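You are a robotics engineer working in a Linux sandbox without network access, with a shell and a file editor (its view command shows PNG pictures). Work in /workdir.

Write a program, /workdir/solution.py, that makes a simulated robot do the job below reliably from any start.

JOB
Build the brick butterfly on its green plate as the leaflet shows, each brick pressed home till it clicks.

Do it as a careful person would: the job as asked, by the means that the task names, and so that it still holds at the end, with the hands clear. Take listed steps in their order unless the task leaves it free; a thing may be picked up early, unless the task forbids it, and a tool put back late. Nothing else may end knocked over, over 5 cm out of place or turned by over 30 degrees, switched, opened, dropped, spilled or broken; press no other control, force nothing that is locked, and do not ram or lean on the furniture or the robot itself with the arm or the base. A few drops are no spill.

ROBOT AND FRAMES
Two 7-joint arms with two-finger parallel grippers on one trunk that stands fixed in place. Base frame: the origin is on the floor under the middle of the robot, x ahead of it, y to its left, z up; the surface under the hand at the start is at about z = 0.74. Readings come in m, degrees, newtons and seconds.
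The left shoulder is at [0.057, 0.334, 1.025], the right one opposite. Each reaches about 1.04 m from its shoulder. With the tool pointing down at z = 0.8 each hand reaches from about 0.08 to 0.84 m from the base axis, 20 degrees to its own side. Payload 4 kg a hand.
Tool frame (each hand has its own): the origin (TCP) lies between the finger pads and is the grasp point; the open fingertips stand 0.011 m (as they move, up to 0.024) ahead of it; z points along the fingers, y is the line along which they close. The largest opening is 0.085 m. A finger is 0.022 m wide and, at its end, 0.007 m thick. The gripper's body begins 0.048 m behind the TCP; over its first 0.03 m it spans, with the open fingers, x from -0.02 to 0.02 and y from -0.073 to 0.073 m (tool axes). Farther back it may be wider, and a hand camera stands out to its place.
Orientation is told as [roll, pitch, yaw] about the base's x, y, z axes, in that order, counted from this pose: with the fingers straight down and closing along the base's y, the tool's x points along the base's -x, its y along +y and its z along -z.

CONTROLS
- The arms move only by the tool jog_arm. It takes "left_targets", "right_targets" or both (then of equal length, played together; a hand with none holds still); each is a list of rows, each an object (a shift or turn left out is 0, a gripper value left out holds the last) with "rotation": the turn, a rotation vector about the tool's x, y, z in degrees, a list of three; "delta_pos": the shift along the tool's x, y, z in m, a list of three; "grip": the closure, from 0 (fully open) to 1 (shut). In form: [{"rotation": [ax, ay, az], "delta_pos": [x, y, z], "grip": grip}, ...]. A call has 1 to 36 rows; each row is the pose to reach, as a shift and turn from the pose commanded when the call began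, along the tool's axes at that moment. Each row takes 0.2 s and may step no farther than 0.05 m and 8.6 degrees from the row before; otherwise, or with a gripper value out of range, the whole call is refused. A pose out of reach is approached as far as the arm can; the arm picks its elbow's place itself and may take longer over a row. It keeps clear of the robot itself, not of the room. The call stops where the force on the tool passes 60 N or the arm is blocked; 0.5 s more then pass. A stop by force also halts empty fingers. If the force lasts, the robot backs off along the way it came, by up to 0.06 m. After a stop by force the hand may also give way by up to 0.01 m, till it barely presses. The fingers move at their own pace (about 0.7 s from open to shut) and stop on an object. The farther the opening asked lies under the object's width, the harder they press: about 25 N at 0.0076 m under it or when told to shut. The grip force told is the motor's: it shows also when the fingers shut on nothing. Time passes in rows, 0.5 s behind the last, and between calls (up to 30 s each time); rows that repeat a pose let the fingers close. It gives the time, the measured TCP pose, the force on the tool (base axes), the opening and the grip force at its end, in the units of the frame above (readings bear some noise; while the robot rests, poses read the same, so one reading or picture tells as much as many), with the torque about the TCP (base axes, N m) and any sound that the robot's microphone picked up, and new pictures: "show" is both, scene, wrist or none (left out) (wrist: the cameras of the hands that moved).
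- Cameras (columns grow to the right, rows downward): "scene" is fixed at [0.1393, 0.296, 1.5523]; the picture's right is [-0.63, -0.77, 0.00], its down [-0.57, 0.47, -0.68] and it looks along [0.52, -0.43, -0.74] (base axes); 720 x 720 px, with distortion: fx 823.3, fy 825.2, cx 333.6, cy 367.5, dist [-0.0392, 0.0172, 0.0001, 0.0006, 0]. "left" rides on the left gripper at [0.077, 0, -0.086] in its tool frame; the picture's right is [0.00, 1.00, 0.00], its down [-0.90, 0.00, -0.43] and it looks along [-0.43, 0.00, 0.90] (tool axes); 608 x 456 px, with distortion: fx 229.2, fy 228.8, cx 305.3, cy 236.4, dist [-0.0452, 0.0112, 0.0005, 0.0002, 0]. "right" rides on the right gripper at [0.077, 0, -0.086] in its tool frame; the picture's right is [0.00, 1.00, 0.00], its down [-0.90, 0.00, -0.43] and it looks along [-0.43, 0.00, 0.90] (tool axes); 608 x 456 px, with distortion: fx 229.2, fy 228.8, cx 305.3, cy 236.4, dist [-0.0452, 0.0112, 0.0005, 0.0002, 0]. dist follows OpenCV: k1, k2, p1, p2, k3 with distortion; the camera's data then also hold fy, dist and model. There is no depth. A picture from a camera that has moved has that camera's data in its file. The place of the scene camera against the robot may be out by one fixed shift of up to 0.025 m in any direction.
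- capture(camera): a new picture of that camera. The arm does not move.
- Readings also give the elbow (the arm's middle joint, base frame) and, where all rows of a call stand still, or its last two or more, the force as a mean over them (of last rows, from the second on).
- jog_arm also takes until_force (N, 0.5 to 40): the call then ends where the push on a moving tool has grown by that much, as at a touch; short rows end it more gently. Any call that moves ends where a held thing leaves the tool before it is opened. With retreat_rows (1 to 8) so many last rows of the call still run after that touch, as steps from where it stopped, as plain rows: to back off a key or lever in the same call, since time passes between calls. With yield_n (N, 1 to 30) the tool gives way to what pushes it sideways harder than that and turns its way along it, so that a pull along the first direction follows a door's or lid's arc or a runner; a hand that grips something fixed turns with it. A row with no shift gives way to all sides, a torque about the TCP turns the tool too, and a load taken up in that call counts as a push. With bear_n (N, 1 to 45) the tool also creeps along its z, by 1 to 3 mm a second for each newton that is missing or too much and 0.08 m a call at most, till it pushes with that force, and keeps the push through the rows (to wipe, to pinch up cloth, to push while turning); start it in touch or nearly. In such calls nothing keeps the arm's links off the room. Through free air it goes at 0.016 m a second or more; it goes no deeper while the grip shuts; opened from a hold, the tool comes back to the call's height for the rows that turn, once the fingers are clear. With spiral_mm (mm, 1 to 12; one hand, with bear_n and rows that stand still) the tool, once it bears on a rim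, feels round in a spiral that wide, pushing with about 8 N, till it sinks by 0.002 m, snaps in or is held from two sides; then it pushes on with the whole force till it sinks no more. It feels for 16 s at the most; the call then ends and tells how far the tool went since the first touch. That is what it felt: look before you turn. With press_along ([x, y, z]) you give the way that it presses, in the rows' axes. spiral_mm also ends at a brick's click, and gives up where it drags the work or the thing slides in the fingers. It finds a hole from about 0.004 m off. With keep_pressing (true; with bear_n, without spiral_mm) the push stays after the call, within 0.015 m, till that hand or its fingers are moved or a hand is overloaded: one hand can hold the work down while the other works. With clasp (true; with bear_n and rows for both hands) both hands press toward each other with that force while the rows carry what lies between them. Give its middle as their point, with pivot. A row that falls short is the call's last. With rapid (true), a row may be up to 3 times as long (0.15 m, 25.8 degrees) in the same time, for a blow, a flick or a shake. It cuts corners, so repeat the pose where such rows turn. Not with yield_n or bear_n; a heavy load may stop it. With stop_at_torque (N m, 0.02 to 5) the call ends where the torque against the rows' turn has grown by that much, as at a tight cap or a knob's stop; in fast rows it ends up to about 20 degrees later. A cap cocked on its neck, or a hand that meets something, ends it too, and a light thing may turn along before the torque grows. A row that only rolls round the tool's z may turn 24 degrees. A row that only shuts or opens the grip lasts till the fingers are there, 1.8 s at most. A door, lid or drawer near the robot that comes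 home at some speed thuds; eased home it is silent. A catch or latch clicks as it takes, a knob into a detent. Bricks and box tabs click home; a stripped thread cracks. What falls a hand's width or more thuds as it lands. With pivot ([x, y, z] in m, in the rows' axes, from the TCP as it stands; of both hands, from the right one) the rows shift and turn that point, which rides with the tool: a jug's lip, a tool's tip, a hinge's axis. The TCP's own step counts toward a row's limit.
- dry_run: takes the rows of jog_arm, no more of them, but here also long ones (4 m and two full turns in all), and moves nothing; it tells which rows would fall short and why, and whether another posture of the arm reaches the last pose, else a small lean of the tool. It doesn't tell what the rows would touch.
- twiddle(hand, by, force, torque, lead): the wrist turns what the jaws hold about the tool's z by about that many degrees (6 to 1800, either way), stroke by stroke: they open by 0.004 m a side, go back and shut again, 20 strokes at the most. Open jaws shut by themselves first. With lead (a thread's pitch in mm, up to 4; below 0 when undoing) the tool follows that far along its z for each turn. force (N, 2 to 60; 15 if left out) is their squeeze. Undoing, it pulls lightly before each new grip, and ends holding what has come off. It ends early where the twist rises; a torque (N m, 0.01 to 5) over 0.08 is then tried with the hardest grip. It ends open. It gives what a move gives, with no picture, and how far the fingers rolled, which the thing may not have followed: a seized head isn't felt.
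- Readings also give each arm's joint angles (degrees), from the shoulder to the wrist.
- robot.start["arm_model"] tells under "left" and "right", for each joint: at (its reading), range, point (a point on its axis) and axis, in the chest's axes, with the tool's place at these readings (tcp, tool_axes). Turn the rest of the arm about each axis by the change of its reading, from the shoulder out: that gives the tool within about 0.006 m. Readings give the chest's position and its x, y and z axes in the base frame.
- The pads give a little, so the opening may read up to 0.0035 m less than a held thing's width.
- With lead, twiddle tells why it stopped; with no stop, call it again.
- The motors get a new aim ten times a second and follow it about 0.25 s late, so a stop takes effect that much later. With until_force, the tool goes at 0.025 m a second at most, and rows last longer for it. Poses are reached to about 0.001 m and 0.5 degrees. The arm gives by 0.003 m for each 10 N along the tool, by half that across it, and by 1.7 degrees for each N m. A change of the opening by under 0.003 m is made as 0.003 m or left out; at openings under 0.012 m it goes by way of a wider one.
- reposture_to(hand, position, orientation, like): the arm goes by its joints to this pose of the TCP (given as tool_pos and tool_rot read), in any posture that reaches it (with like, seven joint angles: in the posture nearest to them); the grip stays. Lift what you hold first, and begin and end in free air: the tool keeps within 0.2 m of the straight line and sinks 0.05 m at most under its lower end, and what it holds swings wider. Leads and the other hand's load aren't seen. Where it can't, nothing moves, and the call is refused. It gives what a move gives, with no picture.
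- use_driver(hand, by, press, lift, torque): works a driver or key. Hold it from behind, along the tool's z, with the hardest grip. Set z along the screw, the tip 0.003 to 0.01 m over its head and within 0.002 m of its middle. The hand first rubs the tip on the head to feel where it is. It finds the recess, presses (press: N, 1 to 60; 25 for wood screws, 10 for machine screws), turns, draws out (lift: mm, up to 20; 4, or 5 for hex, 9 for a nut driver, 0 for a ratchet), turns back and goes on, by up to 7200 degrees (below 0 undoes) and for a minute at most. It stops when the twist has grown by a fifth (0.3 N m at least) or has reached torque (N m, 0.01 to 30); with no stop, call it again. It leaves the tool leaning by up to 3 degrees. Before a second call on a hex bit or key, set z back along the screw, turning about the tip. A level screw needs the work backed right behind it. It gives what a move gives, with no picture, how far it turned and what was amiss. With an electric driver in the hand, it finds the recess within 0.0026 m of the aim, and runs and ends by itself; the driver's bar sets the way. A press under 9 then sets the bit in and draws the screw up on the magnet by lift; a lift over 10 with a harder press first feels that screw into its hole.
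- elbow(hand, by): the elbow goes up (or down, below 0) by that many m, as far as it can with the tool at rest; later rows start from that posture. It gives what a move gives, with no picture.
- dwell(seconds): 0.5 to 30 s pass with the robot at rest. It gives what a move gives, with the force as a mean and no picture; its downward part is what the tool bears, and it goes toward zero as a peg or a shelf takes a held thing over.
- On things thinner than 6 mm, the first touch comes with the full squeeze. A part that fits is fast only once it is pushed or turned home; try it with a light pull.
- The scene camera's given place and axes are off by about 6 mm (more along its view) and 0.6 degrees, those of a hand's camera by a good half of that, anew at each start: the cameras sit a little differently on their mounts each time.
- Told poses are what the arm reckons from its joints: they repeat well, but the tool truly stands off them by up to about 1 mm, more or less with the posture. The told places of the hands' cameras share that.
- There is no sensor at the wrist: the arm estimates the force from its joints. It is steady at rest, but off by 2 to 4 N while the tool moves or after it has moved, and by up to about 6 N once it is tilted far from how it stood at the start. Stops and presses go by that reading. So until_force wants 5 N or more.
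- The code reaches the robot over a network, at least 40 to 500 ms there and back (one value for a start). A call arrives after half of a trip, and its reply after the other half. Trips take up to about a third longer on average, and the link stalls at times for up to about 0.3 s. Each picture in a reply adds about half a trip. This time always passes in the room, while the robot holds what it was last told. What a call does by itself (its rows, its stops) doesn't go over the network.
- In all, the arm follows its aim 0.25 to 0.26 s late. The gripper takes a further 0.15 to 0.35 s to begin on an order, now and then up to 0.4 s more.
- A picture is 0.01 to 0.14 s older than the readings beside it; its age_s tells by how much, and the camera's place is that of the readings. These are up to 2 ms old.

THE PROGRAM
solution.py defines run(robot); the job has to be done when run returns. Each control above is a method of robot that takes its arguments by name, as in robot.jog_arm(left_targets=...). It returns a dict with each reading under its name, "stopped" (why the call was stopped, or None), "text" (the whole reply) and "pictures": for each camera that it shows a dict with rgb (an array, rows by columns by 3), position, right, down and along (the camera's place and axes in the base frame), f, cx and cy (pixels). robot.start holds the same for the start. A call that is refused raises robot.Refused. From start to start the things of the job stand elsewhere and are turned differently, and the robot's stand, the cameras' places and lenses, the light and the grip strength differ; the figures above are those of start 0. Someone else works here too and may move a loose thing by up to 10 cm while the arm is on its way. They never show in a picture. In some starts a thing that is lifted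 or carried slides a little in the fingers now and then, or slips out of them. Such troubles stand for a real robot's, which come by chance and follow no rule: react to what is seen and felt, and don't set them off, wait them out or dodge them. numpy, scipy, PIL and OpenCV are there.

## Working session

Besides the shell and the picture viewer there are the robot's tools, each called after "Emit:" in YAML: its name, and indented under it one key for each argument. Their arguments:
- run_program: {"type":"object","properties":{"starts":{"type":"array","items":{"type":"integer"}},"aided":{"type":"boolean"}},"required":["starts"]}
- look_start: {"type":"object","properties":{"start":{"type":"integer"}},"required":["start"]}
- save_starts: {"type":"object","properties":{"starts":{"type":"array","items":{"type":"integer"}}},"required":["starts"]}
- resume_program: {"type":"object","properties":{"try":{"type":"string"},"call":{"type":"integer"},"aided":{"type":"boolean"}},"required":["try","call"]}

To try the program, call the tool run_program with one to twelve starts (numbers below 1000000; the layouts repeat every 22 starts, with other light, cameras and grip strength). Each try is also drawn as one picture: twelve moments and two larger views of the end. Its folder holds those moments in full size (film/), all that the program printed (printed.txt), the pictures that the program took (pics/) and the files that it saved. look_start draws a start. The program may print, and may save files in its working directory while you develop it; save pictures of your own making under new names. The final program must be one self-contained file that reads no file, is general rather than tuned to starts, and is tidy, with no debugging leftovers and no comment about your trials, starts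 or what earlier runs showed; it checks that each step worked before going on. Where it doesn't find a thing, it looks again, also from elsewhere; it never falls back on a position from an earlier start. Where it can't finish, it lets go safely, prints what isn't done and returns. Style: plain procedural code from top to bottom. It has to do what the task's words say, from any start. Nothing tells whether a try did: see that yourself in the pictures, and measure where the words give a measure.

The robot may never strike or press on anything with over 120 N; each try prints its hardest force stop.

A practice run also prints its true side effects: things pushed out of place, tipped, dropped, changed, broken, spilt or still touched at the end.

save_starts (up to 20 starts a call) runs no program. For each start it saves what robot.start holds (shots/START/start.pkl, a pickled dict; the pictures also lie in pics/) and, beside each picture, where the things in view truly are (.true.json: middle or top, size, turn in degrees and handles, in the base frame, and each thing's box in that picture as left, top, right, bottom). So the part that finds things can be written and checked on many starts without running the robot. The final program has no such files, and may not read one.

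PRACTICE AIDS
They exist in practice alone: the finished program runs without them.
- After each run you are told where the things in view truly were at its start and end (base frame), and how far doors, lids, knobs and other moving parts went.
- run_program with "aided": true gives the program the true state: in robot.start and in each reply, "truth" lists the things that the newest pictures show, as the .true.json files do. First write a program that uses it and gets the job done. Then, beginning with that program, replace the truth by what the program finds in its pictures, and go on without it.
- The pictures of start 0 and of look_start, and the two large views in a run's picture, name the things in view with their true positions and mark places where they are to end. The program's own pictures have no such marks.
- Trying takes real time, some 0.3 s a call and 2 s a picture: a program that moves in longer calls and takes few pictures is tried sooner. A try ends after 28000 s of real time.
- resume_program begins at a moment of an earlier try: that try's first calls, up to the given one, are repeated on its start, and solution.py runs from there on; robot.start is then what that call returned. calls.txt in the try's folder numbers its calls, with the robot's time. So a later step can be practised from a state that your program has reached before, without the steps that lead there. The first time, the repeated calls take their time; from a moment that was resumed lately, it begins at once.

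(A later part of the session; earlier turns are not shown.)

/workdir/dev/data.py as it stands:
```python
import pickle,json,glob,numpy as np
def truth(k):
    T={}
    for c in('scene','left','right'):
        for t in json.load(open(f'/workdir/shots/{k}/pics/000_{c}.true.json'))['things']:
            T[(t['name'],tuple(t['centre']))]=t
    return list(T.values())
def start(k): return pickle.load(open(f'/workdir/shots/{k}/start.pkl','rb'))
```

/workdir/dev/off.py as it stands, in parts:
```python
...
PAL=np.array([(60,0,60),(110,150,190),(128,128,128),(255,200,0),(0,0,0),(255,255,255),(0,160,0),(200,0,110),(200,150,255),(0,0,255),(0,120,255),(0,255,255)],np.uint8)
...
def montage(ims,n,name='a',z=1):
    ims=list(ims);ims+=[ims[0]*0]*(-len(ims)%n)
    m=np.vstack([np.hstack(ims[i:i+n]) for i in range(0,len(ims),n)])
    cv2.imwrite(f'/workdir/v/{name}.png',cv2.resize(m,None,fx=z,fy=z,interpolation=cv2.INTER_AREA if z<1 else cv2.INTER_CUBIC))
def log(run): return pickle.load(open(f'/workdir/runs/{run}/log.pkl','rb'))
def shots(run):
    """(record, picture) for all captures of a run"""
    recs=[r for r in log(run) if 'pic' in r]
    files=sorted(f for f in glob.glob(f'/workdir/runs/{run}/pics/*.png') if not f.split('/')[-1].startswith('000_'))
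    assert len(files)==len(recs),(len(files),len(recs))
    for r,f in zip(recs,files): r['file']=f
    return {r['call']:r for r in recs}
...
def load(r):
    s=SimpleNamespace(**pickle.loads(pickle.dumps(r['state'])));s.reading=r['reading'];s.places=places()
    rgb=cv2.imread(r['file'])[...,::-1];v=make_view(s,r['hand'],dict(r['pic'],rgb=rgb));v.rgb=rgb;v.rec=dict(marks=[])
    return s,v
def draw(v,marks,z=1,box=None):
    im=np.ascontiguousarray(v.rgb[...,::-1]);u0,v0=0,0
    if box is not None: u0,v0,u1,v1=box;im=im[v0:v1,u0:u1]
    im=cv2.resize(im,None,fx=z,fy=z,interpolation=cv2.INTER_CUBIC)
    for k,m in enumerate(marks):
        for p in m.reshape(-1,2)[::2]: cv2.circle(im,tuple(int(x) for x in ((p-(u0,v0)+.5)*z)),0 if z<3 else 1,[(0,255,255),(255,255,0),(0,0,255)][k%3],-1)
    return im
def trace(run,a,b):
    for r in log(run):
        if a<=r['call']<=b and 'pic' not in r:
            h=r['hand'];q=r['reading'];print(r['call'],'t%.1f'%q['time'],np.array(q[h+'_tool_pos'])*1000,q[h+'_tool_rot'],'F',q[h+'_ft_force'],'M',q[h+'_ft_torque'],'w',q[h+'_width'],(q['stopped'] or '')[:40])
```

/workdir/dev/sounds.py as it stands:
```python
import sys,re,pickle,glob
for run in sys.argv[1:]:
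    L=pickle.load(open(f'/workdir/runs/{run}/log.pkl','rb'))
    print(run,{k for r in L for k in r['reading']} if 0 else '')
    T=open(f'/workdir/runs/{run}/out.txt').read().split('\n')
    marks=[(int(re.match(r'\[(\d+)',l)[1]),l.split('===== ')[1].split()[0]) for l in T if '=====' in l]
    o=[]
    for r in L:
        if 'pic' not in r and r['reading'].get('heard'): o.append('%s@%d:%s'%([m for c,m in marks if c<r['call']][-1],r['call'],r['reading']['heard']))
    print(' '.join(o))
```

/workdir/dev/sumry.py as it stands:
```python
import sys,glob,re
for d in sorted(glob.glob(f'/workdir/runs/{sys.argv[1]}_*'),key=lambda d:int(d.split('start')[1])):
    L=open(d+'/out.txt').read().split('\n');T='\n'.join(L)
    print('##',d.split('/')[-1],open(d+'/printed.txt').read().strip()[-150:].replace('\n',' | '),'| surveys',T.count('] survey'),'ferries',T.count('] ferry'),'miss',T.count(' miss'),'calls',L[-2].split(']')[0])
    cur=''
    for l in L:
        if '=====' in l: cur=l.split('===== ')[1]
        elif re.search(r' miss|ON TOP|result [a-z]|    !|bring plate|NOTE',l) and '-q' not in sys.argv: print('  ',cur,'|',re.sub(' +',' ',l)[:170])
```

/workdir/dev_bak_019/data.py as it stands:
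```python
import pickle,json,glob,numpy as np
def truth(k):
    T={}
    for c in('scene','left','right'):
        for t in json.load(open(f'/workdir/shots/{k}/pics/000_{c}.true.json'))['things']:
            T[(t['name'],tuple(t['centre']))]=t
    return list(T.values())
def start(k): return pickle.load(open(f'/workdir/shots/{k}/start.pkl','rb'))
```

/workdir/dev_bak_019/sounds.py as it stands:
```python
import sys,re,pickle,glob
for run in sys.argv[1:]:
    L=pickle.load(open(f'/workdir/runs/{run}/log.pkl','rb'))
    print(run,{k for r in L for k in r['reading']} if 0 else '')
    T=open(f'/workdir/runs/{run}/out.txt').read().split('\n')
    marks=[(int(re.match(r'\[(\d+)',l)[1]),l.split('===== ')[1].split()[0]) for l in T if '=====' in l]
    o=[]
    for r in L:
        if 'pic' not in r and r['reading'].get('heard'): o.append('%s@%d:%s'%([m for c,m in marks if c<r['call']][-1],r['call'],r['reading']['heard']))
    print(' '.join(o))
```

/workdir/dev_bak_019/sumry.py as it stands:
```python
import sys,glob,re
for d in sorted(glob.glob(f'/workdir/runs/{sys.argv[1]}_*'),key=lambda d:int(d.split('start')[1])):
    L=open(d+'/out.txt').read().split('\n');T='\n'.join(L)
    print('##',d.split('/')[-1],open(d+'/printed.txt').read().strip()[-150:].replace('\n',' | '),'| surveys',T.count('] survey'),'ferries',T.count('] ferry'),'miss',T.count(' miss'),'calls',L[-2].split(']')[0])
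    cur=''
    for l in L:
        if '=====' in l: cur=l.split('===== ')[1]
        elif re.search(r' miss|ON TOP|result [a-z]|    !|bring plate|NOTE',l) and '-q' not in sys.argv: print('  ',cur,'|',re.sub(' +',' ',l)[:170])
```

```bash
cd /workdir && python dev/sumry.py 020 | cut -c1-190; python dev/sounds.py 020_start{0,23,24,27,28,30} | sed 's/[0-9]*@[0-9]*:click //g'
```

```text
## 020_start0 Not done: 5 bricks are still missing, because no brick for it could be picked up. | surveys 1 ferries 55 miss 0 calls [716 t1610
   0 black 2x3 | [37 t94] bring plate [-0.1 -0.02] 1
   0 black 2x3 | [49 t124] bring plate [-0.1 -0.02] 0
   14 black 2x2 | [465 t1060] ! right heard: thud off 0.4
## 020_start23 The butterfly is built. | surveys 1 ferries 10 miss 1 calls [615 t1116
   0 black 2x3 | [37 t78] bring plate [-0.04 -0.02] 0
   18 red round | [570 t1044] PRESS round [0. 0.] off [ 0.11 -0.09] h 4.3 miss
## 020_start24 The butterfly is built. | surveys 1 ferries 9 miss 1 calls [623 t1200
   0 black 2x3 | [37 t81] bring plate [-0.03 -0. ] 1
   0 black 2x3 | [49 t109] bring plate [-0.03 -0. ] 0
   9 orange slope | [335 t660] PRESS slope [0. 0.] off [ 0.63 -0.04] h -1.2 miss
   9 orange slope | [342 t672] ON TOP 0.0 0
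## 020_start26 Not done: 19 bricks are still missing, because no brick for it could be picked up. | surveys 9 ferries 0 miss 0 calls [302 t580
## 020_start27 The butterfly is built. | surveys 4 ferries 10 miss 1 calls [740 t1602
   0 black 2x3 | [37 t90] bring plate [-0.09 -0.02] 1
   0 black 2x3 | [49 t118] bring plate [-0.09 -0.02] 0
   1 black 2x3 | [105 t247] ! right stopped in row 11 (right hand): the held thing left the tool; the commanded pose is now the measured one off 0.4
   8 orange slope | [389 t873] result askew
   11 pink 2x2 | [465 t1035] ! right stopped in row 6 (right hand): the held thing left the tool; the commanded pose is now the measured one off 32.2
   14 black 2x2 | [587 t1301] result askew
   15 white round | [631 t1386] PRESS round [0. 0.] off [-0.4 -0.78] h 4.0 miss
## 020_start28 Not done: 8 bricks are still missing, because the plate or a brick can't be found. | surveys 11 ferries 7 miss 1 calls [818 t1485
   0 black 2x3 | [37 t78] bring plate [-0.11 -0. ] 2
   0 black 2x3 | [49 t102] bring plate [-0.11 -0. ] 1
   0 black 2x3 | [61 t125] bring plate [-0.11 -0. ] 0
   8 orange slope | [302 t564] PRESS slope [0. 0.] off [-0.1 0.14] h 6.5 miss
   11 pink 2x2 | [393 t735] result askew
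   12 black slope | [425 t789] ! right stopped in row 12 (right hand): the held thing left the tool; the commanded pose is now the measured one off 90.0
   12 black slope | [427 t792] result lost
## 020_start29 Not done: 18 bricks are still missing, because the plate or a brick can't be found. | surveys 15 ferries 4 miss 1 calls [590 t1318
   0 black 2x3 | [37 t93] bring plate [-0.09 -0.04] 3
   0 black 2x3 | [49 t123] bring plate [-0.09 -0.04] 2
   0 black 2x3 | [61 t149] bring plate [-0.09 -0.04] 1
   0 black 2x3 | [73 t176] bring plate [-0.09 -0.04] 0
   2 purple 2x3 | [162 t372] PRESS 2x3 [0. 0.] off [0.14 0.37] h 4.6 miss
   2 purple 2x3 | [166 t377] result moved
   2 purple 2x3 | [209 t475] result moved
   2 purple 2x3 | [251 t572] ! right stopped in row 9 (right hand): the held thing left the tool; the commanded pose is now the measured one off 26.5
   2 purple 2x3 | [253 t574] result lost
## 020_start30 Not done: 1 bricks are still missing, because the plate or a brick can't be found. | surveys 11 ferries 16 miss 8 calls [1082 t2405
   0 black 2x3 | [37 t93] bring plate [-0.07 -0.02] 0
   5 orange 2x2 | [196 t446] PRESS 2x2 [0. 0.] off [-0.16 -0.14] h 2.2 miss
   5 orange 2x2 | [198 t448] result askew
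   8 orange slope | [313 t712] PRESS slope [0. 0.] off [-0.09 -0.46] h 2.1 miss
   8 orange slope | [325 t733] PRESS slope [0. 0.] off [ 0.65 -0.35] h 1.8 miss
   8 orange slope | [335 t754] ON TOP 3.5 -1
   8 orange slope | [352 t785] PRESS slope [0.6 0. ] off [ 0.07 -0.91] h 3.0 miss
   8 orange slope | [362 t806] ON TOP 3.7 -1
   14 black 2x2 | [544 t1209] ! right heard: thud off 0.5
   15 white round | [576 t1283] PRESS round [0. 0.] off [-0.39 0.28] h 3.6 miss
   15 white round | [586 t1299] PRESS round [0. 0.] off [-0.25 0.38] h 3.5 miss
   15 white round | [597 t1317] PRESS round [0.6 0. ] off [ 0.53 -0.27] h 3.3 miss
   16 white round | [637 t1407] PRESS round [0. 0.] off [-0.79 0.16] h 6.2 miss
020_start0 
14@465:thud
020_start23 
19@610:click
020_start24 
19@618:click
020_start27 
19@735:click
020_start28 
11@413:click
020_start30 
14@544:thud 18@889:click
```

```bash
cd /workdir && awk '/===== 14/{f=1} f' runs/020_start0/out.txt | cut -c1-210 | sed 's/  */ /g' | head -60
```

```text
[444 t1014] ===== 14 black 2x2
[446 t1019] identify black | 2x2 [ 542.4 -255.9 739.8 75.8] sc 8.9 cov 10.4 sh 1.00 st [20 20 19 18] | slope [ 542.4 -255.9 740.1 -14.1] sc 6.4 cov 10.3 sh 0.92 st [20 18]
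[449 t1027] pick right x [ 542.37 -255.9 771.92 180. 0. -14.17] short -0.7 width 0.0316 24.5
[452 t1033] held free [ 0.1 -0.19 -1.37] [ 0.46 -0.03 -0.05] 0.83 firm [ 1.41 -0.09 30.89] [ 0.02 0.02 -0.05] 0.82
[452 t1033] plate [ 685.32 -222.61 740.54 0.03 -0.01 15.33] share 0.82 wrong 0
[455 t1038] held free [ 0.09 -0.72 0.2 ] [ 0.04 -0.01 0.03] 0.92 firm [ 0.6 -0.1 30.78] [ 0. 0. -0.01] 0.92
[455 t1038] plate [ 685.35 -222.66 740.91 0.01 0.11 15.34] share 0.86 wrong 0
[458 t1045] stage 2 h 3.5 F [-1.8 0.8 7.2] xy [0.4 0.54] r 0.67 -1
[459 t1047] stage 12 h 0.6 F [-2.6 0.1 11.8] xy [0.3 0.64] r 0.67 0
[460 t1049] PRESS 2x2 [0. 0.] off [0.17 0.02] h 0.6 CLICK
[461 t1050] result None
[465 t1060] ! right heard: thud off 0.4
[466 t1060] plate [ 613.35 -221.66 740.59 0.06 0. 1.63] share 0.80 wrong 0
[466 t1060] ===== 15 white round
[466 t1060] ferry white round [ 0.54 -0.19] None
[468 t1066] identify white | round [ 556.8 -116.2 740.9 4. ] sc 5.2 cov 2.8 sh 0.97 st [21]
[468 t1066] ferry white round [ 0.56 -0.12] ('right', 'y', 0.0315, np.float64(0.005432619513929319))
[470 t1070] identify white | round [ 556.3 -116.4 740.8 4. ] sc 4.8 cov 2.7 sh 0.88 st [22]
[473 t1078] pick right y [ 556.27 -116.45 766.9 180. 0. 64. ] short -0.3 width 0.0156 25.0
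[476 t1086] put down [559. -64.8 766.6 180. 0. 28.48] short 0.3
[478 t1090] ferry white round [ 0.54 -0.19] None
[478 t1090] ferry white round [ 0.56 -0.06] ('right', 'y', 0.0315, np.float64(1.5175772663584558e-67))
[480 t1093] identify white | round [559.3 -64.1 740.9 -0. ] sc 5.0 cov 2.8 sh 0.91 st [21]
[483 t1100] pick right y [559.34 -64.14 766.9 180. 0. 28.48] short -0.2 width 0.0156 25.1
[486 t1108] put down [607. -40.8 766.7 180. 0. 28.31] short 0.5
[488 t1112] ferry white round [ 0.54 -0.19] None
[488 t1112] ferry white round [ 0.61 -0.04] ('right', 'y', 0.0315, np.float64(1.5175772663584558e-67))
[490 t1115] identify white | round [607.3 -40.5 740.9 -4. ] sc 4.7 cov 2.8 sh 0.85 st [21]
[493 t1122] pick right y [607.27 -40.5 766.9 180. 0. 28.31] short -0.1 width 0.0156 25.0
[496 t1129] put down [631. 7.2 766.8 180. 0. 30.97] short 0.0
[498 t1133] ferry white round [ 0.54 -0.19] None
[498 t1133] ferry white round [0.63 0.01] ('right', 'y', 0.0315, np.float64(1.8972747694479864e-08))
[500 t1136] identify white | round [631.2 7.5 741. -4. ] sc 4.7 cov 2.8 sh 0.85 st [20]
[503 t1144] pick right y [631.2 7.52 766.9 180. 0. 30.97] short -0.3 width 0.0156 24.8
[506 t1151] put down [607. 55.2 766.6 180. 0. 35.53] short 0.3
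[508 t1155] ferry white round [ 0.54 -0.19] None
[508 t1155] ferry white round [0.61 0.06] ('right', 'y', 0.0315, np.float64(2.4281236261735293e-66))
[510 t1158] identify white | round [606.9 55.2 741. -0. ] sc 5.1 cov 2.9 sh 0.94 st [20]
[513 t1165] pick right y [606.88 55.15 766.9 180. 0. 35.53] short 0.3 width 0.0156 24.5
[516 t1173] put down [559. 79.2 767.2 180. 0. 39.73] short 0.0
[518 t1177] ferry white round [ 0.54 -0.19] None
[518 t1177] ferry white round [0.56 0.08] ('right', 'y', 0.0315, np.float64(2.4281236261735293e-66))
[520 t1180] identify white | round [559.4 79.3 741. 4. ] sc 4.7 cov 2.8 sh 0.85 st [21]
[523 t1187] pick right y [559.44 79.34 766.9 180. 0. 39.73] short 0.0 width 0.0156 25.0
[526 t1194] put down [607. 55.2 766.9 180. 0. 35.53] short 0.0
[528 t1199] ferry white round [ 0.54 -0.19] None
[528 t1199] ferry white round [0.61 0.06] ('right', 'y', 0.0315, np.float64(2.4281236261735293e-66))
[530 t1202] identify white | round [607.1 55.2 740.9 -4. ] sc 4.7 cov 2.8 sh 0.85 st [20]
[533 t1209] pick right y [607.13 55.18 766.9 180. 0. 35.53] short 0.5 width 0.0156 24.5
[536 t1217] put down [583. 103.2 767.4 180. 0. 39.99] short -1.0
[538 t1220] ferry white round [ 0.54 -0.19] None
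[538 t1220] ferry white round [0.58 0.1 ] ('right', 'y', 0.0315, np.float64(2.4281236261735293e-66))
[540 t1223] identify white | round [582.9 103.3 740.9 4. ] sc 4.6 cov 2.8 sh 0.82 st [21]
[543 t1231] pick right y [582.92 103.26 766.9 180. 0. 39.99] short -0.4 width 0.0156 24.6
[546 t1238] put down [535. 79.2 766.5 180. 0. 41.12] short 0.1
[548 t1242] ferry white round [ 0.54 -0.19] None
[548 t1242] ferry white round [0.54 0.08] ('right', 'y', 0.0315, np.float64(1.9667801372005584e-64))
[550 t1245] identify white | round [535.2 79.4 741. -0. ] sc 4.9 cov 2.8 sh 0.91 st [20]
[553 t1252] pick right y [535.22 79.36 766.9 180. 0. 41.12] short 0.1 width 0.0156 24.8
[556 t1260] put down [559. 127.2 767. 180. 0. 42.84] short 0.4
```

```bash
cd /workdir && awk '/===== 1 /{f=1} f' runs/020_start26/out.txt | grep -v "  plate" | cut -c1-250 | sed 's/  */ /g' | head -16
```

```text
[60 t119] ===== 1 black 2x3
[62 t124] identify black | slope [ 637. -503.3 739.1 12.1] sc 5.9 cov 5.4 sh 0.84 st [19 20] | slope [ 621.6 -506.7 739.5 -167.9] sc 4.0 cov 1.8 sh 0.61 st [20 19]
[64 t127] identify black | slope [ 628.9 -625.6 739.1 -61.9] sc 4.8 cov -0.8 sh 0.96 st [20 19] | slope [ 621.6 -611.6 739.8 118.6] sc 3.7 cov -0.3 sh 0.65 st [20 20]
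[66 t132] identify black | slope [ 628.7 -625.8 739.4 -62. ] sc 4.9 cov -0.5 sh 0.98 st [14 17] | slope [ 621.3 -611.4 739.6 117.9] sc 3.4 cov -0.8 sh 0.63 st [18 15]
[90 t177] survey 19 front 0.4940000000000001 orange 716,-504 orange 558,-309 orange 561,-379 orange 547,-185 purple 571,-466 purple 579,132 red 600,-165 red 539,204 purple 801,-117 pink 585,208 purple 799,125 pink 562,-639 black 724,-95 yellow 789,-4
[92 t181] identify black | slope [ 637. -503.1 739.1 12.2] sc 5.9 cov 5.6 sh 0.86 st [16 21] | 2x2 [ 637. -503. 739. 12.2] sc 4.0 cov 5.3 sh 0.61 st [16 21 0 0]
[94 t185] identify black | slope [ 628.8 -625.7 739.2 -62. ] sc 4.7 cov -0.7 sh 0.92 st [21 22] | slope [ 621.5 -611.7 739.8 118.4] sc 3.6 cov -0.2 sh 0.61 st [22 21]
[96 t189] identify black | slope [ 628.9 -625.7 739.3 -62. ] sc 4.7 cov -0.2 sh 0.92 st [16 16] | slope [ 621.4 -611.4 739.6 118.6] sc 3.6 cov -0.5 sh 0.65 st [18 16]
[120 t234] survey 19 front 0.4940000000000001 orange 557,-309 orange 716,-506 purple 571,-466 purple 578,133 orange 561,-379 orange 547,-183 red 539,201 red 601,-166 purple 800,124 purple 801,-115 pink 584,206 black 724,-94 pink 562,-637 yellow 789,-
[122 t238] identify black | slope [ 636.9 -503.1 739.4 12.1] sc 6.2 cov 5.8 sh 0.90 st [19 21] | 2x2 [ 636.9 -503.1 739.3 12.1] sc 4.3 cov 5.6 sh 0.62 st [20 21 0 0]
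[124 t242] identify black | slope [ 628.9 -625.5 739. -61.9] sc 4.7 cov -0.4 sh 0.92 st [20 22] | slope [ 621.6 -611.4 739.7 118.3] sc 3.7 cov 0.3 sh 0.61 st [22 20]
[126 t246] identify black | slope [ 628.9 -625.9 739.5 -62.2] sc 5.0 cov -0.1 sh 0.98 st [21 19] | slope [ 621.4 -611.6 739.7 118.2] sc 3.8 cov -0.4 sh 0.69 st [20 22]
[150 t291] survey 19 front 0.4940000000000001 orange 561,-381 orange 546,-185 orange 716,-505 red 599,-166 orange 557,-309 red 538,203 pink 583,207 purple 577,132 purple 571,-464 pink 562,-638 purple 802,-116 purple 799,124 black 725,-94 black 614,49
[152 t295] identify black | slope [ 637.1 -503.1 739.1 12.1] sc 6.2 cov 5.9 sh 0.90 st [20 22] | 2x2 [ 637.1 -503.1 739.1 12.1] sc 4.2 cov 5.6 sh 0.61 st [20 22 0 0]
[154 t299] identify black | slope [ 628.9 -625.7 739.3 -62.1] sc 4.7 cov -0.7 sh 0.94 st [22 20] | slope [ 621.6 -611.7 739.9 118.4] sc 3.7 cov -0.2 sh 0.63 st [21 22]
[156 t303] identify black | slope [ 628.8 -625.6 739.4 -62.1] sc 4.9 cov -0.3 sh 0.96 st [20 20] | slope [ 621.3 -611.3 739.5 118.1] sc 3.8 cov -0.5 sh 0.69 st [21 21]
```

```bash
cd /workdir/dev && python -c "
from off import *
trace('020_start0',457,465);trace('020_start30',538,545);trace('020_start0',436,441)
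for run in ('020_start0','020_start30','020_start23','020_start27'):
    L=[r for r in log(run) if 'pic' not in r];o=[]
    for i,r in enumerate(L):
        if 'click' in (r['reading'].get('heard') or ''): o.append('%.1f>%.1f'%(r['reading']['right_width']*1000,L[i+3]['reading']['right_width']*1000))
    print(run,*o)
"; sed -n 459,466p ../runs/020_start0/calls.txt | cut -c1-250
```

```text
457 t1043.2 [ 716.4 -213.9  800.8] [0.1, 0.0, -164.8] F [-2.3, 0.1, 3.4] M [0.12, -0.32, 0.13] w 0.0316 
458 t1045.0 [ 716.1 -213.9  800.3] [0.2, 0.5, -164.4] F [-1.9, 0.5, 7.2] M [0.02, -0.28, 0.15] w 0.0316 
459 t1047.2 [ 716.  -213.8  797.4] [0.1, 0.5, -164.4] F [-2.6, -0.4, 11.8] M [0.04, -0.16, 0.13] w 0.0316 
460 t1049.1 [ 715.7 -213.8  797.4] [0.1, 0.5, -164.3] F [-0.2, 0.4, 4.0] M [0.05, -0.31, 0.13] w 0.0316 
461 t1050.8 [ 715.6 -214.2  795.1] [-0.3, 0.1, -164.3] F [-1.5, 0.5, 0.6] M [-0.03, -0.24, -0.03] w 0.0376 
462 t1053.2 [ 715.6 -214.5  825.6] [-0.3, 0.2, -164.3] F [-0.2, 1.0, -2.3] M [-0.09, -0.1, -0.06] w 0.0376 
463 t1056.4 [ 600.1 -222.1  869.6] [-0.1, 24.8, -179.9] F [-0.5, 1.0, -1.8] M [0.16, -0.1, -0.1] w 0.038 
465 t1060.3 [ 585.  -182.7  940.3] [-0.1, 25.0, -179.9] F [-0.5, 1.3, -0.6] M [-0.03, -0.28, -0.12] w 0.0384 
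538 t1196.0 [ 702.9 -185.7  795.8] [0.0, 0.6, -172.6] F [-3.1, -2.8, 21.6] M [0.11, 0.25, 0.08] w 0.0317 
539 t1198.2 [ 702.4 -186.   795.8] [0.1, 0.3, -172.6] F [0.6, -1.1, 2.6] M [0.13, -0.07, 0.08] w 0.0317 
540 t1200.2 [ 702.4 -186.3  794. ] [0.0, 0.0, -172.6] F [-0.4, -1.9, -0.1] M [0.19, -0.02, 0.12] w 0.0374 
541 t1202.5 [ 702.3 -186.   824.3] [0.1, 0.1, -172.6] F [0.0, -1.8, -2.1] M [0.06, 0.11, -0.07] w 0.0374 
542 t1205.8 [ 586.3 -189.9  868.8] [0.0, 24.7, 179.9] F [-1.4, -1.8, -2.8] M [-0.07, -0.14, 0.07] w 0.0382 
544 t1209.4 [ 570.9 -150.3  938.8] [-0.1, 25.0, 179.9] F [-0.3, -1.8, -1.3] M [0.16, -0.01, 0.18] w 0.0385 
436 t999.9 [ 685.8 -223.1  804.5] [0.0, 0.0, -164.9] F [-1.5, 1.4, 0.6] M [-0.08, -0.27, 0.04] w 0.0316 
437 t1001.7 [ 685.6 -223.   800.8] [0.0, 0.0, -164.9] F [-2.7, 0.8, 3.1] M [0.0, -0.38, 0.09] w 0.0316 
438 t1003.5 [ 685.4 -223.   800.5] [0.1, 0.3, -164.9] F [-1.7, 0.8, 7.3] M [-0.07, -0.41, 0.08] w 0.0316 
439 t1005.6 [ 685.2 -222.8  797.9] [0.1, 0.3, -164.9] F [-3.3, 0.6, 12.3] M [-0.16, -0.28, 0.1] w 0.0316 
440 t1007.4 [ 685.  -222.8  797.9] [0.0, 0.0, -164.9] F [-3.0, 1.2, 3.6] M [-0.07, -0.4, 0.09] w 0.0316 
441 t1009.2 [ 684.9 -222.8  796.6] [0.0, 0.0, -164.9] F [-2.1, 1.2, 1.2] M [0.01, -0.35, 0.18] w 0.0384 
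020_start0 31.6>38.4 31.6>38.8 31.6>38.4 31.6>38.4 31.6>38.4 31.6>38.4 47.6>54.8 47.6>54.8 31.6>38.8 31.6>38.8 31.6>38.8 31.6>38.4 9.2>15.6 31.6>38.4 31.6>37.6
020_start30 31.7>38.5 31.7>38.5 31.7>38.5 31.7>38.5 31.7>38.5 31.7>38.5 47.5>54.4 47.5>54.4 31.7>38.5 31.7>38.5 31.7>38.5 31.7>38.5 9.4>16.9 31.7>38.5 31.7>37.4 15.5>22.3 15.5>22.3 31.7>38.5 15.5>22.3
020_start23 31.7>38.3 31.7>38.3 31.7>38.3 31.7>38.9 31.7>38.9 31.7>38.3 47.5>54.7 47.5>54.7 31.7>38.9 31.7>38.9 31.7>38.9 31.7>38.3 9.2>15.7 31.7>38.3 31.7>38.0 15.7>22.3 15.7>22.3 31.7>38.3 15.7>22.3 15.7>22.3
020_start27 31.5>38.7 31.5>38.7 31.5>38.7 31.5>38.7 31.5>38.7 31.5>38.7 47.7>54.9 47.7>54.9 31.5>38.7 31.5>38.7 31.5>38.7 31.5>38.7 9.3>15.9 31.5>38.7 31.5>38.7 15.6>22.8 15.6>22.8 31.5>38.7 15.6>22.5 15.6>22.5
459 1047.2 s jog_arm
460 1049.1 s jog_arm
461 1050.8 s jog_arm
462 1053.2 s jog_arm
463 1056.4 s jog_arm
464 1057.0 s capture
465 1060.3 s jog_arm
466 1060.7 s capture
```

```bash
cd /workdir/dev && python -c "
from off import *
S=shots('020_start0')
ims=[]
for c in (455,464):
    s,v=load(S[c]);ims.append(draw(v,[],3,(190,130,420,330)))
montage(ims,2)
"
```

```text
(no output)
```

View /workdir/v/a.png

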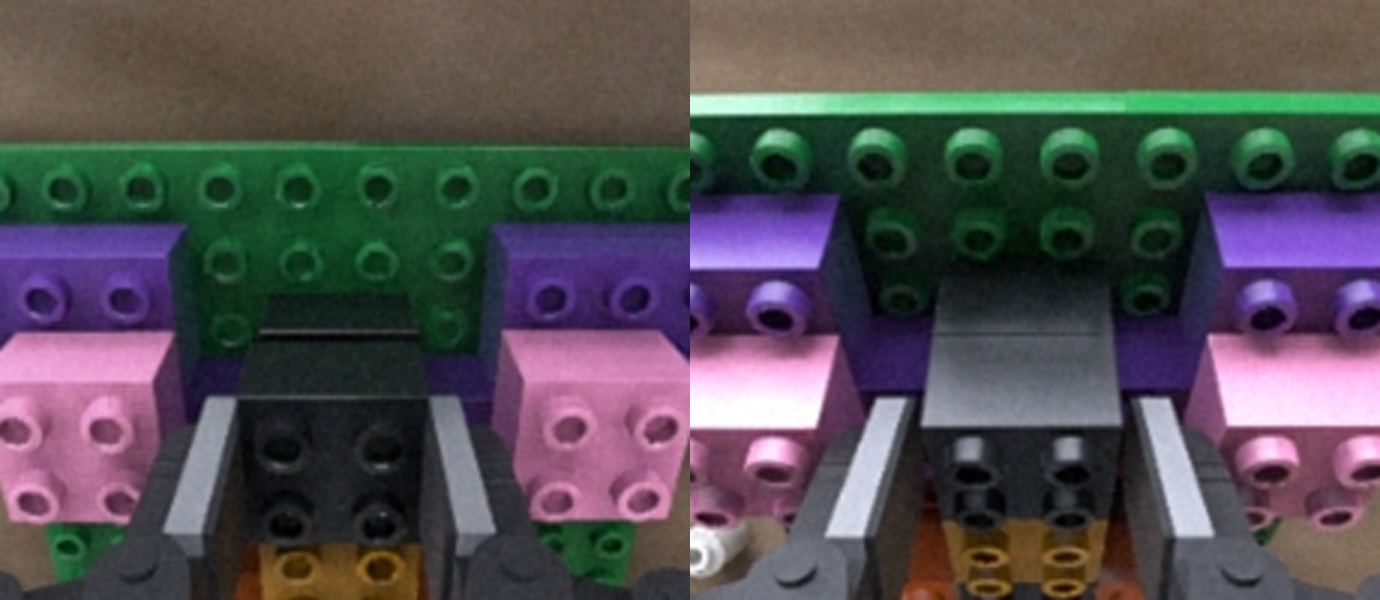

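```bash
cd /workdir && echo 28; awk '/===== 12 /{f=1} f' runs/020_start28/out.txt | cut -c1-200 | sed 's/  */ /g' | head -22; echo 29;  awk '/===== 2 /{f=1} f' runs/020_start29/out.txt | cut -c1-170 | sed 's/  */ /g' | head -50 | grep -v identify; echo 30;  awk '/===== 19 /{f=1} f' runs/020_start30/out.txt | cut -c1-170 | sed 's/  */ /g' | head -10; grep "survey" runs/020_start30/out.txt | head -1
```

```text
28
[418 t774] ===== 12 black slope
[420 t779] identify black | slope [ 656.6 -519.5 740.3 -93. ] sc 7.3 cov 9.7 sh 0.96 st [12 16] | 2x2 [ 656.5 -519.4 739.7 87.2] sc 5.1 cov 9.7 sh 0.58 st [ 0 0 16 12]
[423 t785] pick right studs [ 657.04 -511.48 783.7 180. 0. -3. ] short -0.5 width 0.0092 30.5
[425 t789] ! right stopped in row 12 (right hand): the held thing left the tool; the commanded pose is now the measured one off 90.0
[427 t792] result lost
[452 t837] plate [ 681.51 -270.03 740.24 -0.06 0.05 -22.19] share 0.88 wrong 0
[452 t837] survey 8 front 0.4960000000000001 red 576,-175 red 801,-42 black 667,-361 yellow 750,-490 black 576,232 black 640,-583 white 741,-110 white 802,29
[454 t841] identify black | slope [ 661.8 -360.5 739.8 -144.3] sc 5.0 cov 8.2 sh 0.43 st [8 8] | slope [ 658.6 -358.7 739.7 141.5] sc 4.3 cov 7.8 sh 0.41 st [10 5]
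[456 t845] identify black | slope [ 662.6 -365.6 740.3 -128.7] sc 3.8 cov 8.1 sh 0.39 st [0 7] | slope [ 662.4 -365.3 740.1 140.7] sc 3.8 cov 7.3 sh 0.41 st [7 0]
[502 t925] plate [ 681.42 -269.93 740.3 -0.09 0.07 -22.18] share 0.88 wrong 0
[502 t925] survey 8 front 0.4960000000000001 red 576,-175 red 800,-42 black 575,232 yellow 749,-489 black 667,-366 black 639,-583 white 741,-112 white 802,32
[504 t929] identify black | slope [ 659.3 -358.2 740.2 136.5] sc 4.8 cov 8.5 sh 0.45 st [8 4] | slope [ 661.9 -361.4 740.2 -138. ] sc 4.7 cov 8.8 sh 0.37 st [5 7]
[506 t933] identify black | slope [ 666.1 -365.8 740.1 -50.4] sc 3.2 cov 7.6 sh 0.39 st [2 2] | 2x2 [ 666.2 -365.9 739.7 41.4] sc 3.0 cov 7.4 sh 0.32 st [2 2 1 2]
[530 t974] plate [ 681.29 -269.82 740.22 -0.03 0.04 -22.19] share 0.88 wrong 0
[530 t974] survey 9 front 0.5020000000000001 red 575,-174 red 801,-43 black 671,-362 yellow 750,-490 black 576,232 black 640,-583 black 661,343 white 741,-110 white 801,29
[532 t978] identify black | slope [ 661.4 -360.2 739.6 -145. ] sc 4.9 cov 8.0 sh 0.47 st [8 5] | slope [ 660.6 -362.7 739.6 143.5] sc 3.7 cov 7.8 sh 0.41 st [ 8 -1]
[534 t982] identify black | slope [ 662.4 -366.4 740.2 -128.5] sc 3.6 cov 7.8 sh 0.33 st [1 5] | 2x3 [ 665.2 -362.2 740.7 126.4] sc 3.1 cov 2.3 sh 0.30 st [4 6 1 2 2 1]
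[580 t1062] plate [ 681.38 -269.99 740.39 -0.09 0.05 -22.19] share 0.88 wrong 0
[580 t1062] survey 8 front 0.4960000000000001 red 576,-175 red 800,-42 black 669,-360 black 576,232 yellow 750,-489 black 640,-582 white 741,-111 white 800,32
[582 t1066] identify black | slope [ 661.5 -360.2 739.8 -144.9] sc 4.7 cov 8.2 sh 0.39 st [7 6] | slope [ 661.3 -362.8 740.5 143.1] sc 3.8 cov 7.9 sh 0.41 st [8 0]
[584 t1070] identify black | slope [ 662.1 -366. 740. -129.8] sc 3.6 cov 8.1 sh 0.37 st [0 4] | slope [ 662.9 -367.1 739.8 153.3] sc 3.5 cov 6.9 sh 0.37 st [3 1]
[608 t1112] plate [ 681.6 -270.03 740.13 -0.06 0.05 -22.17] share 0.88 wrong 0
29
[141 t328] ===== 2 purple 2x3
[148 t345] pick right y [571.36 28.45 771.02 180. 0. 77.05] short -0.3 width 0.0316 42.9
[151 t351] held free [1.24 0.07 1.43] [0.01 0.93 0.04] 0.71 firm [ 0.71 0.16 31.15] [ 0. -0.01 -0.07] 0.62
[151 t351] plate [ 672.31 -213.93 739.63 0.06 -0. -3.62] share 0.78 wrong 0
[154 t356] held free [1.17 0.13 1.58] [0.02 0.85 0.17] 0.76 firm [ 0.54 -0.21 31.09] [ 0.01 0.03 -0.18] 0.64
[154 t356] plate [ 672.23 -213.59 740.1 0.04 -0.01 -3.64] share 0.84 wrong 0
[157 t362] stage 2 h 4.7 F [-2.7 -0.2 8.6] xy [0.98 0.55] r 0.65 -1
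[158 t365] stage 12 h 4.7 F [-3.9 -0.3 16.1] xy [0.88 0.65] r 0.65 -1
[159 t366] stage 18 h 4.7 F [-4.2 -0.2 21.2] xy [0.88 0.65] r 0.65 -1
[160 t368] stage 24 h 4.7 F [-4.6 -0.1 26.3] xy [0.88 0.75] r 0.65 -1
[161 t370] stage 30 h 4.6 F [-6.5 -0.2 30.5] xy [0.98 0.75] r 0.65 -1
[162 t372] PRESS 2x3 [0. 0.] off [0.14 0.37] h 4.6 miss
[164 t374] held free [1.16 0.22 1.2 ] [ 0.04 0.98 -0.01] 0.70 firm [ 0.81 -0.12 31.17] [ 0. 0.02 -0.02] 0.69
[164 t374] plate [ 671.12 -213.95 741.91 0.27 0.31 -3.23] share 0.48 wrong 0
[166 t377] held free [0.97 0.03 1.37] [0.01 0.85 0.07] 0.70 firm [ 0.47 -0.09 31.14] [ 0.01 0.03 -0.12] 0.64
[166 t377] plate [ 672.1 -212.44 742.96 0.65 0.16 -3.18] share 0.74 wrong 0
[166 t377] result moved
[169 t384] plate [ 673.22 -212.35 741.21 0.55 0.01 -3.11] share 0.64 wrong 6
[171 t389] plate [ 673.6 -212.37 740.05 0.27 0.01 -3.02] share 0.56 wrong 3
[173 t396] put down [569. -69.4 770.7 180. 0. 27.58] short 0.2
[199 t453] plate [ 673.25 -212. 741.34 0.57 -0.03 -3.13] share 0.66 wrong 0
[199 t453] survey 18 front 0.4960000000000001 pink 537,-150 pink 689,-358 purple 674,-494 purple 663,90 purple 569,-68 orange 670,246 red 514,140 orange 574,-601 orange 5
[206 t469] pick right y [569.63 -69.21 771.02 180. 0. 27.48] short -0.4 width 0.0316 42.4
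[209 t475] held free [ 0.11 -0.11 1.24] [0.01 0.21 0.03] 0.69 firm [-0.43 0.09 31.04] [ 0.01 0.04 -0.03] 0.71
[209 t475] plate [ 672.27 -212.7 742.48 0.58 0.13 -3.13] share 0.68 wrong 0
[209 t475] result moved
[212 t483] plate [ 673.15 -212.24 741.22 0.56 -0.06 -3.13] share 0.64 wrong 6
[214 t487] plate [ 673.45 -212.56 740.4 0.24 0.03 -3.05] share 0.57 wrong 2
[216 t494] put down [571. -69.4 770.6 180. 0. 27.49] short 0.4
[242 t551] plate [ 672.99 -212.08 741.46 0.55 -0.01 -3.14] share 0.66 wrong 0
[242 t551] survey 19 front 0.4960000000000001 purple 675,-494 purple 571,-68 red 514,139 purple 663,91 pink 688,-357 pink 535,-150 red 669,174 orange 541,-229 black 544,-
[249 t567] pick right y [570.63 -69.49 771.02 180. 0. 27.53] short -0.2 width 0.0316 43.0
[251 t572] ! right stopped in row 9 (right hand): the held thing left the tool; the commanded pose is now the measured one off 26.5
[253 t574] result lost
[278 t630] plate [ 673.19 -212.69 739.06 0.02 0.21 -3.16] share 0.76 wrong 1
[278 t630] survey 18 front 0.4960000000000001 pink 536,-150 pink 689,-357 orange 670,243 purple 663,90 purple 675,-493 orange 574,-601 purple 650,-120 orange 541,-229 red
[306 t691] plate [ 673.2 -212.74 738.94 -0.05 0.13 -3.21] share 0.74 wrong 1
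[306 t691] survey 18 front 0.4960000000000001 pink 536,-151 pink 689,-357 purple 674,-494 purple 662,91 purple 649,-120 red 514,138 orange 575,-602 orange 541,-228 orange
[334 t753] plate [ 672.88 -212.56 739.48 -0.14 0.1 -3.36] share 0.75 wrong 1
[334 t753] survey 18 front 0.4960000000000001 purple 676,-495 red 514,140 purple 663,91 pink 689,-358 pink 535,-150 purple 649,-122 red 668,173 orange 541,-230 black 543,
30
[894 t1979] ===== 19 red round
[918 t2032] plate [ 606.51 -189.61 739.28 0.01 0.23 -0.87] share 0.85 wrong 0
[918 t2032] survey 2 front 0.4960000000000001 black 914,487 white 669,-99
[964 t2135] plate [ 606.42 -189.51 739.32 -0.07 0.28 -0.88] share 0.84 wrong 0
[964 t2135] survey 2 front 0.4960000000000001 red 517,-133 white 640,-101
[966 t2141] identify red | round [ 516.3 -133.5 739. -0. ] sc 4.9 cov 3.0 sh 0.88 st [23]
[966 t2141] ferry red round [ 0.52 -0.13] None
[968 t2146] identify white | round [ 637.3 -114.4 738.7 0. ] sc 1.5 cov -2.6 sh 0.38 st [14]
[970 t2151] identify white | round [ 635.5 -112.6 739.1 4. ] sc 1.8 cov -2.6 sh 0.47 st [9]
[994 t2204] plate [ 606.49 -189.62 739.12 -0.07 0.27 -0.92] share 0.85 wrong 0
[26 t59] survey 20 front 0.4920000000000001 red 551,-134 orange 540,67 orange 567,-311 purple 572,-381 pink 562,-465 purple 574,-78 orange 666,-471 pink 734,-42 purple 749,171 purple 546,191 red 647,172 orange 679,-604 black 643,72 black 725,-410 yellow 548,-221 black 708,-318 black 580,-531 black 872,23 white 773,74 white 622,359
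```

```bash
cd /workdir/dev && python -c "
from off import *
ims=[]
for run,c,box in (('020_start28',454,(170,100,440,340)),('020_start29',169,(170,100,440,340)),('020_start29',166,(170,100,440,340)),('020_start29',278,(170,60,440,300)),('020_start26',64,(170,100,440,340)),('020_start30',966,(170,100,440,340))):
    s,v=load(shots(run)[c]);ims.append(draw(v,[],2,box))
montage(ims,3)
for run,c in (('020_start28',454),('020_start29',169),('020_start29',278)):
    t=shots(run)[c]['truth'];t=t['things'] if isinstance(t,dict) else t
    print(run,c,[(k['name'],k['centre'],k.get('tilt')) for k in t if k.get('tilt',0)>0.4 or 'plate' in k['name']])
"
```

```text
020_start28 454 [('green base plate', [0.68, -0.269, 0.745], 0), ('orange two-by-two sloped brick', [0.663, -0.228, 0.777], 1)]
020_start29 169 [('green base plate', [0.672, -0.213, 0.748], 2), ('black two-by-three brick', [0.696, -0.214, 0.761], 2), ('black two-by-three brick', [0.648, -0.212, 0.761], 2), ('purple two-by-three brick', [0.595, -0.214, 0.852], 25)]
020_start29 278 [('green base plate', [0.672, -0.213, 0.745], 0), ('purple two-by-three brick', [0.652, -0.121, 0.758], 14)]
```

View /workdir/v/a.png

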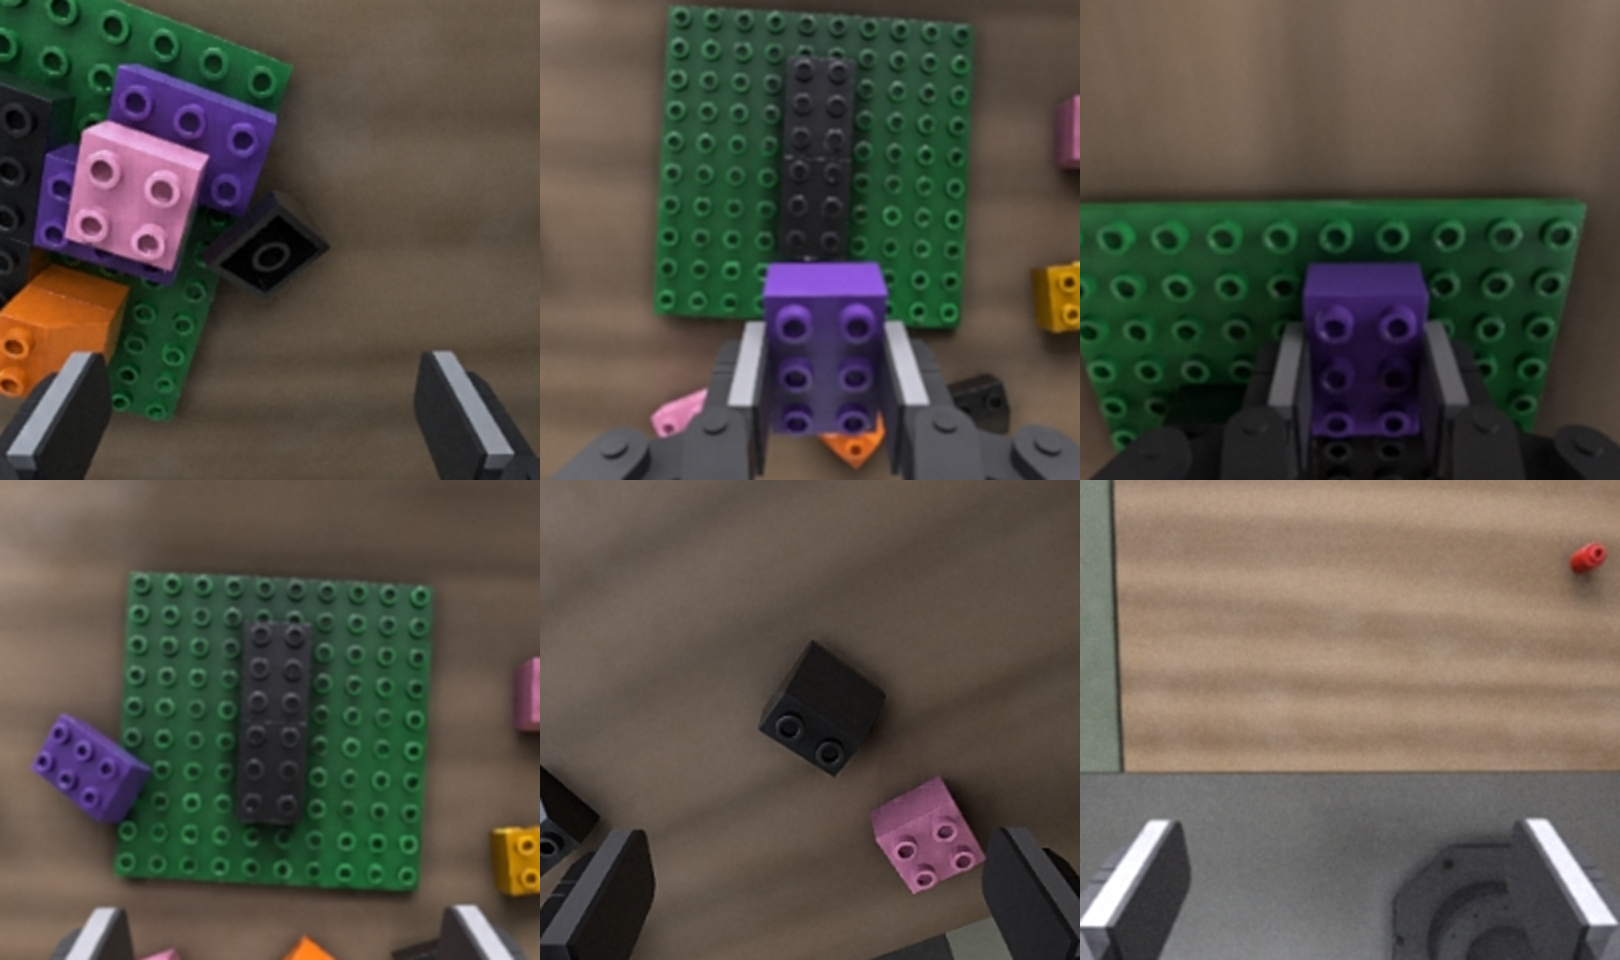

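```bash
cd /workdir
cat > dev/pstat.py <<'E'
import sys,glob,re,numpy as np,collections
P=[]
for run in sys.argv[1:]:
  for d in sorted(glob.glob(f'/workdir/runs/{run}_*')):
    st=[]
    for l in open(d+'/out.txt'):
        if '=====' in l: cur=l.split('===== ')[1].split()
        if 'stage' in l: st.append([float(x) for x in re.findall(r'-?\d+\.?\d*',l.split('stage')[1])])
        if 'ON TOP' in l: st=[]
        if 'PRESS' in l:
            if st: P.append((d.split('start')[1],int(cur[0]),cur[2],'CLICK' in l,np.array(st)))
            st=[]
for kind in ('2x3','2x2','slope','round'):
    Q=[p for p in P if p[2]==kind and p[3]]
    print(kind,len(Q),'stage',sorted(collections.Counter(int(p[4][-1,0]) for p in Q).items()),'h1',np.percentile([p[4][0,1] for p in Q],[0,10,50,90,100]).round(1),'hend',np.percentile([p[4][-1,1] for p in Q],[0,10,50,90,100]).round(1))
A=np.vstack([p[4] for p in P])
for f in sorted(set(A[:,0])): B=A[A[:,0]==f];print('F',f,len(B),B[:,2:5].mean(0).round(1),B[:,2:5].std(0).round(1),'xy',B[:,5:7].mean(0).round(2),B[:,5:7].std(0).round(2))
for p in P:
    if not p[3]: print('miss',p[:3],p[4][:,1],p[4][0,5:7])
E
python dev/pstat.py 020
```

```text
2x3 39 stage [(18, 29), (24, 9), (30, 1)] h1 [2.9 3.2 3.5 3.9 4.5] hend [-0.5  0.   0.2  0.5  1.4]
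2x2 34 stage [(12, 31), (18, 1), (24, 2)] h1 [2.8 2.9 3.3 3.5 4.1] hend [-1.7  0.   0.2  0.6  0.8]
slope 20 stage [(12, 15), (24, 4), (30, 1)] h1 [2.7 2.8 3.3 3.8 3.8] hend [-0.5 -0.2  0.4  0.6  0.9]
round 15 stage [(1, 2), (5, 13)] h1 [0.5 0.7 1.  1.5 1.8] hend [-0.5 -0.3  0.2  0.5  0.9]
F 1.0 20 [-1.  -0.6  4.7] [1.4 1.  2.1] xy [ 0.22 -0.07] [0.25 0.3 ]
F 2.0 99 [-1.9  0.   7.8] [1.1 1.3 1.4] xy [0.4  0.07] [0.28 0.27]
F 5.0 18 [-0.1 -0.8  6.6] [1.7 1.  2.7] xy [ 0.18 -0.11] [0.23 0.27]
F 9.0 5 [-2.1 -1.  12.8] [1.3 1.  0.9] xy [ 0.46 -0.03] [0.24 0.43]
F 12.0 99 [-2.3 -0.1 13.5] [1.6 1.3 2.3] xy [0.34 0.09] [0.25 0.27]
F 18.0 53 [-3.  -0.3 17.6] [1.4 1.2 2.4] xy [0.42 0.14] [0.27 0.3 ]
F 24.0 23 [-3.7 -0.7 21.9] [1.5 1.4 3.3] xy [0.49 0.16] [0.32 0.32]
F 30.0 8 [-5.9 -1.4 29.4] [1.1 0.9 2.8] xy [0.61 0.36] [0.33 0.36]
miss ('23', 18, 'round') [4.3 4.3 4.3] [0.26 0.2 ]
miss ('24', 9, 'slope') [ 3.9  3.8  3.6  0.6 -1.2] [ 0.34 -0.47]
miss ('27', 15, 'round') [4.2 4.1 4. ] [-0.04 -0.8 ]
miss ('29', 2, '2x3') [4.7 4.7 4.7 4.7 4.6] [0.98 0.55]
miss ('30', 5, '2x2') [5.  4.9 4.7 4.6 2.2] [ 0.26 -0.37]
miss ('30', 8, 'slope') [4.3 4.1 4.  3.8 2.1] [0.83 0.15]
miss ('30', 8, 'slope') [2.5 2.3 2.1 2.1 1.8] [0.12 0.58]
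miss ('30', 8, 'slope') [5.4 4.5 4.2 4.1 3. ] [0.51 0.44]
miss ('30', 15, 'round') [3.8 3.8 3.6] [0.68 0.16]
miss ('30', 15, 'round') [3.5 3.5 3.5] [0.52 0.26]
miss ('30', 15, 'round') [3.4 3.4 3.3] [ 0.39 -0.18]
```

```bash
cd /workdir/dev && grep -h "identify black" ../runs/02[0]_*/out.txt ../runs/017_*/out.txt | awk '{for(i=1;i<=NF;i++) if($i=="cov"){print $(i+1),$(i+3);break}}' | sort -n | awk '$1<4' | tr '\n' ';' | cut -c1-900; python -c "
from off import *
ims=[]
for run,c in (('020_start26',64),('020_start26',66),('020_start28',454)):
    s,v=load(shots(run)[c]);b=(170,100,440,340);ims.append(np.vstack([draw(v,[],1,b),PAL[v.labels][b[1]:b[3],b[0]:b[2]]]))
    if c==64:
        for p in ((310,205),(305,225),(330,215),(260,200),(370,190),(335,235)): print(p,v.image[p[1]-2:p[1]+3,p[0]-2:p[0]+3].mean((0,1)),s.balance['right'])
montage(ims,3,z=1.5)
"
```

```text
-11.3 0.31;-11.2 0.29;-11.2 0.48;-11.1 0.31;-0.8 0.96;-0.7 0.92;-0.7 0.94;-0.7 0.96;-0.6 0.73;-0.6 0.92;-0.5 0.78;-0.5 0.90;-0.5 0.92;-0.5 0.94;-0.5 0.98;-0.4 0.92;-0.3 0.96;-0.2 0.92;-0.2 0.94;-0.2 1.00;-0.1 0.88;-0.1 0.98;-0.1 0.98;0.0 0.98;0.3 0.90;0.4 0.76;0.4 0.78;0.5 0.80;0.5 0.82;0.5 0.98;0.6 0.96;0.6 0.98;1.1 0.96;1.6 0.92;2.2 0.86;2.2 0.88;3.2 0.91;3.7 0.90;3.9 0.92;
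(310, 205) [24.8  23.12 22.16] [1.03 1.   0.92]
(305, 225) [19.15 19.62 20.94] [1.03 1.   0.92]
(330, 215) [24.82 22.85 21.82] [1.03 1.   0.92]
(260, 200) [96.21 83.87 74.37] [1.03 1.   0.92]
(370, 190) [92.98 78.79 66.91] [1.03 1.   0.92]
(335, 235) [47.93 38.39 32.18] [1.03 1.   0.92]
```

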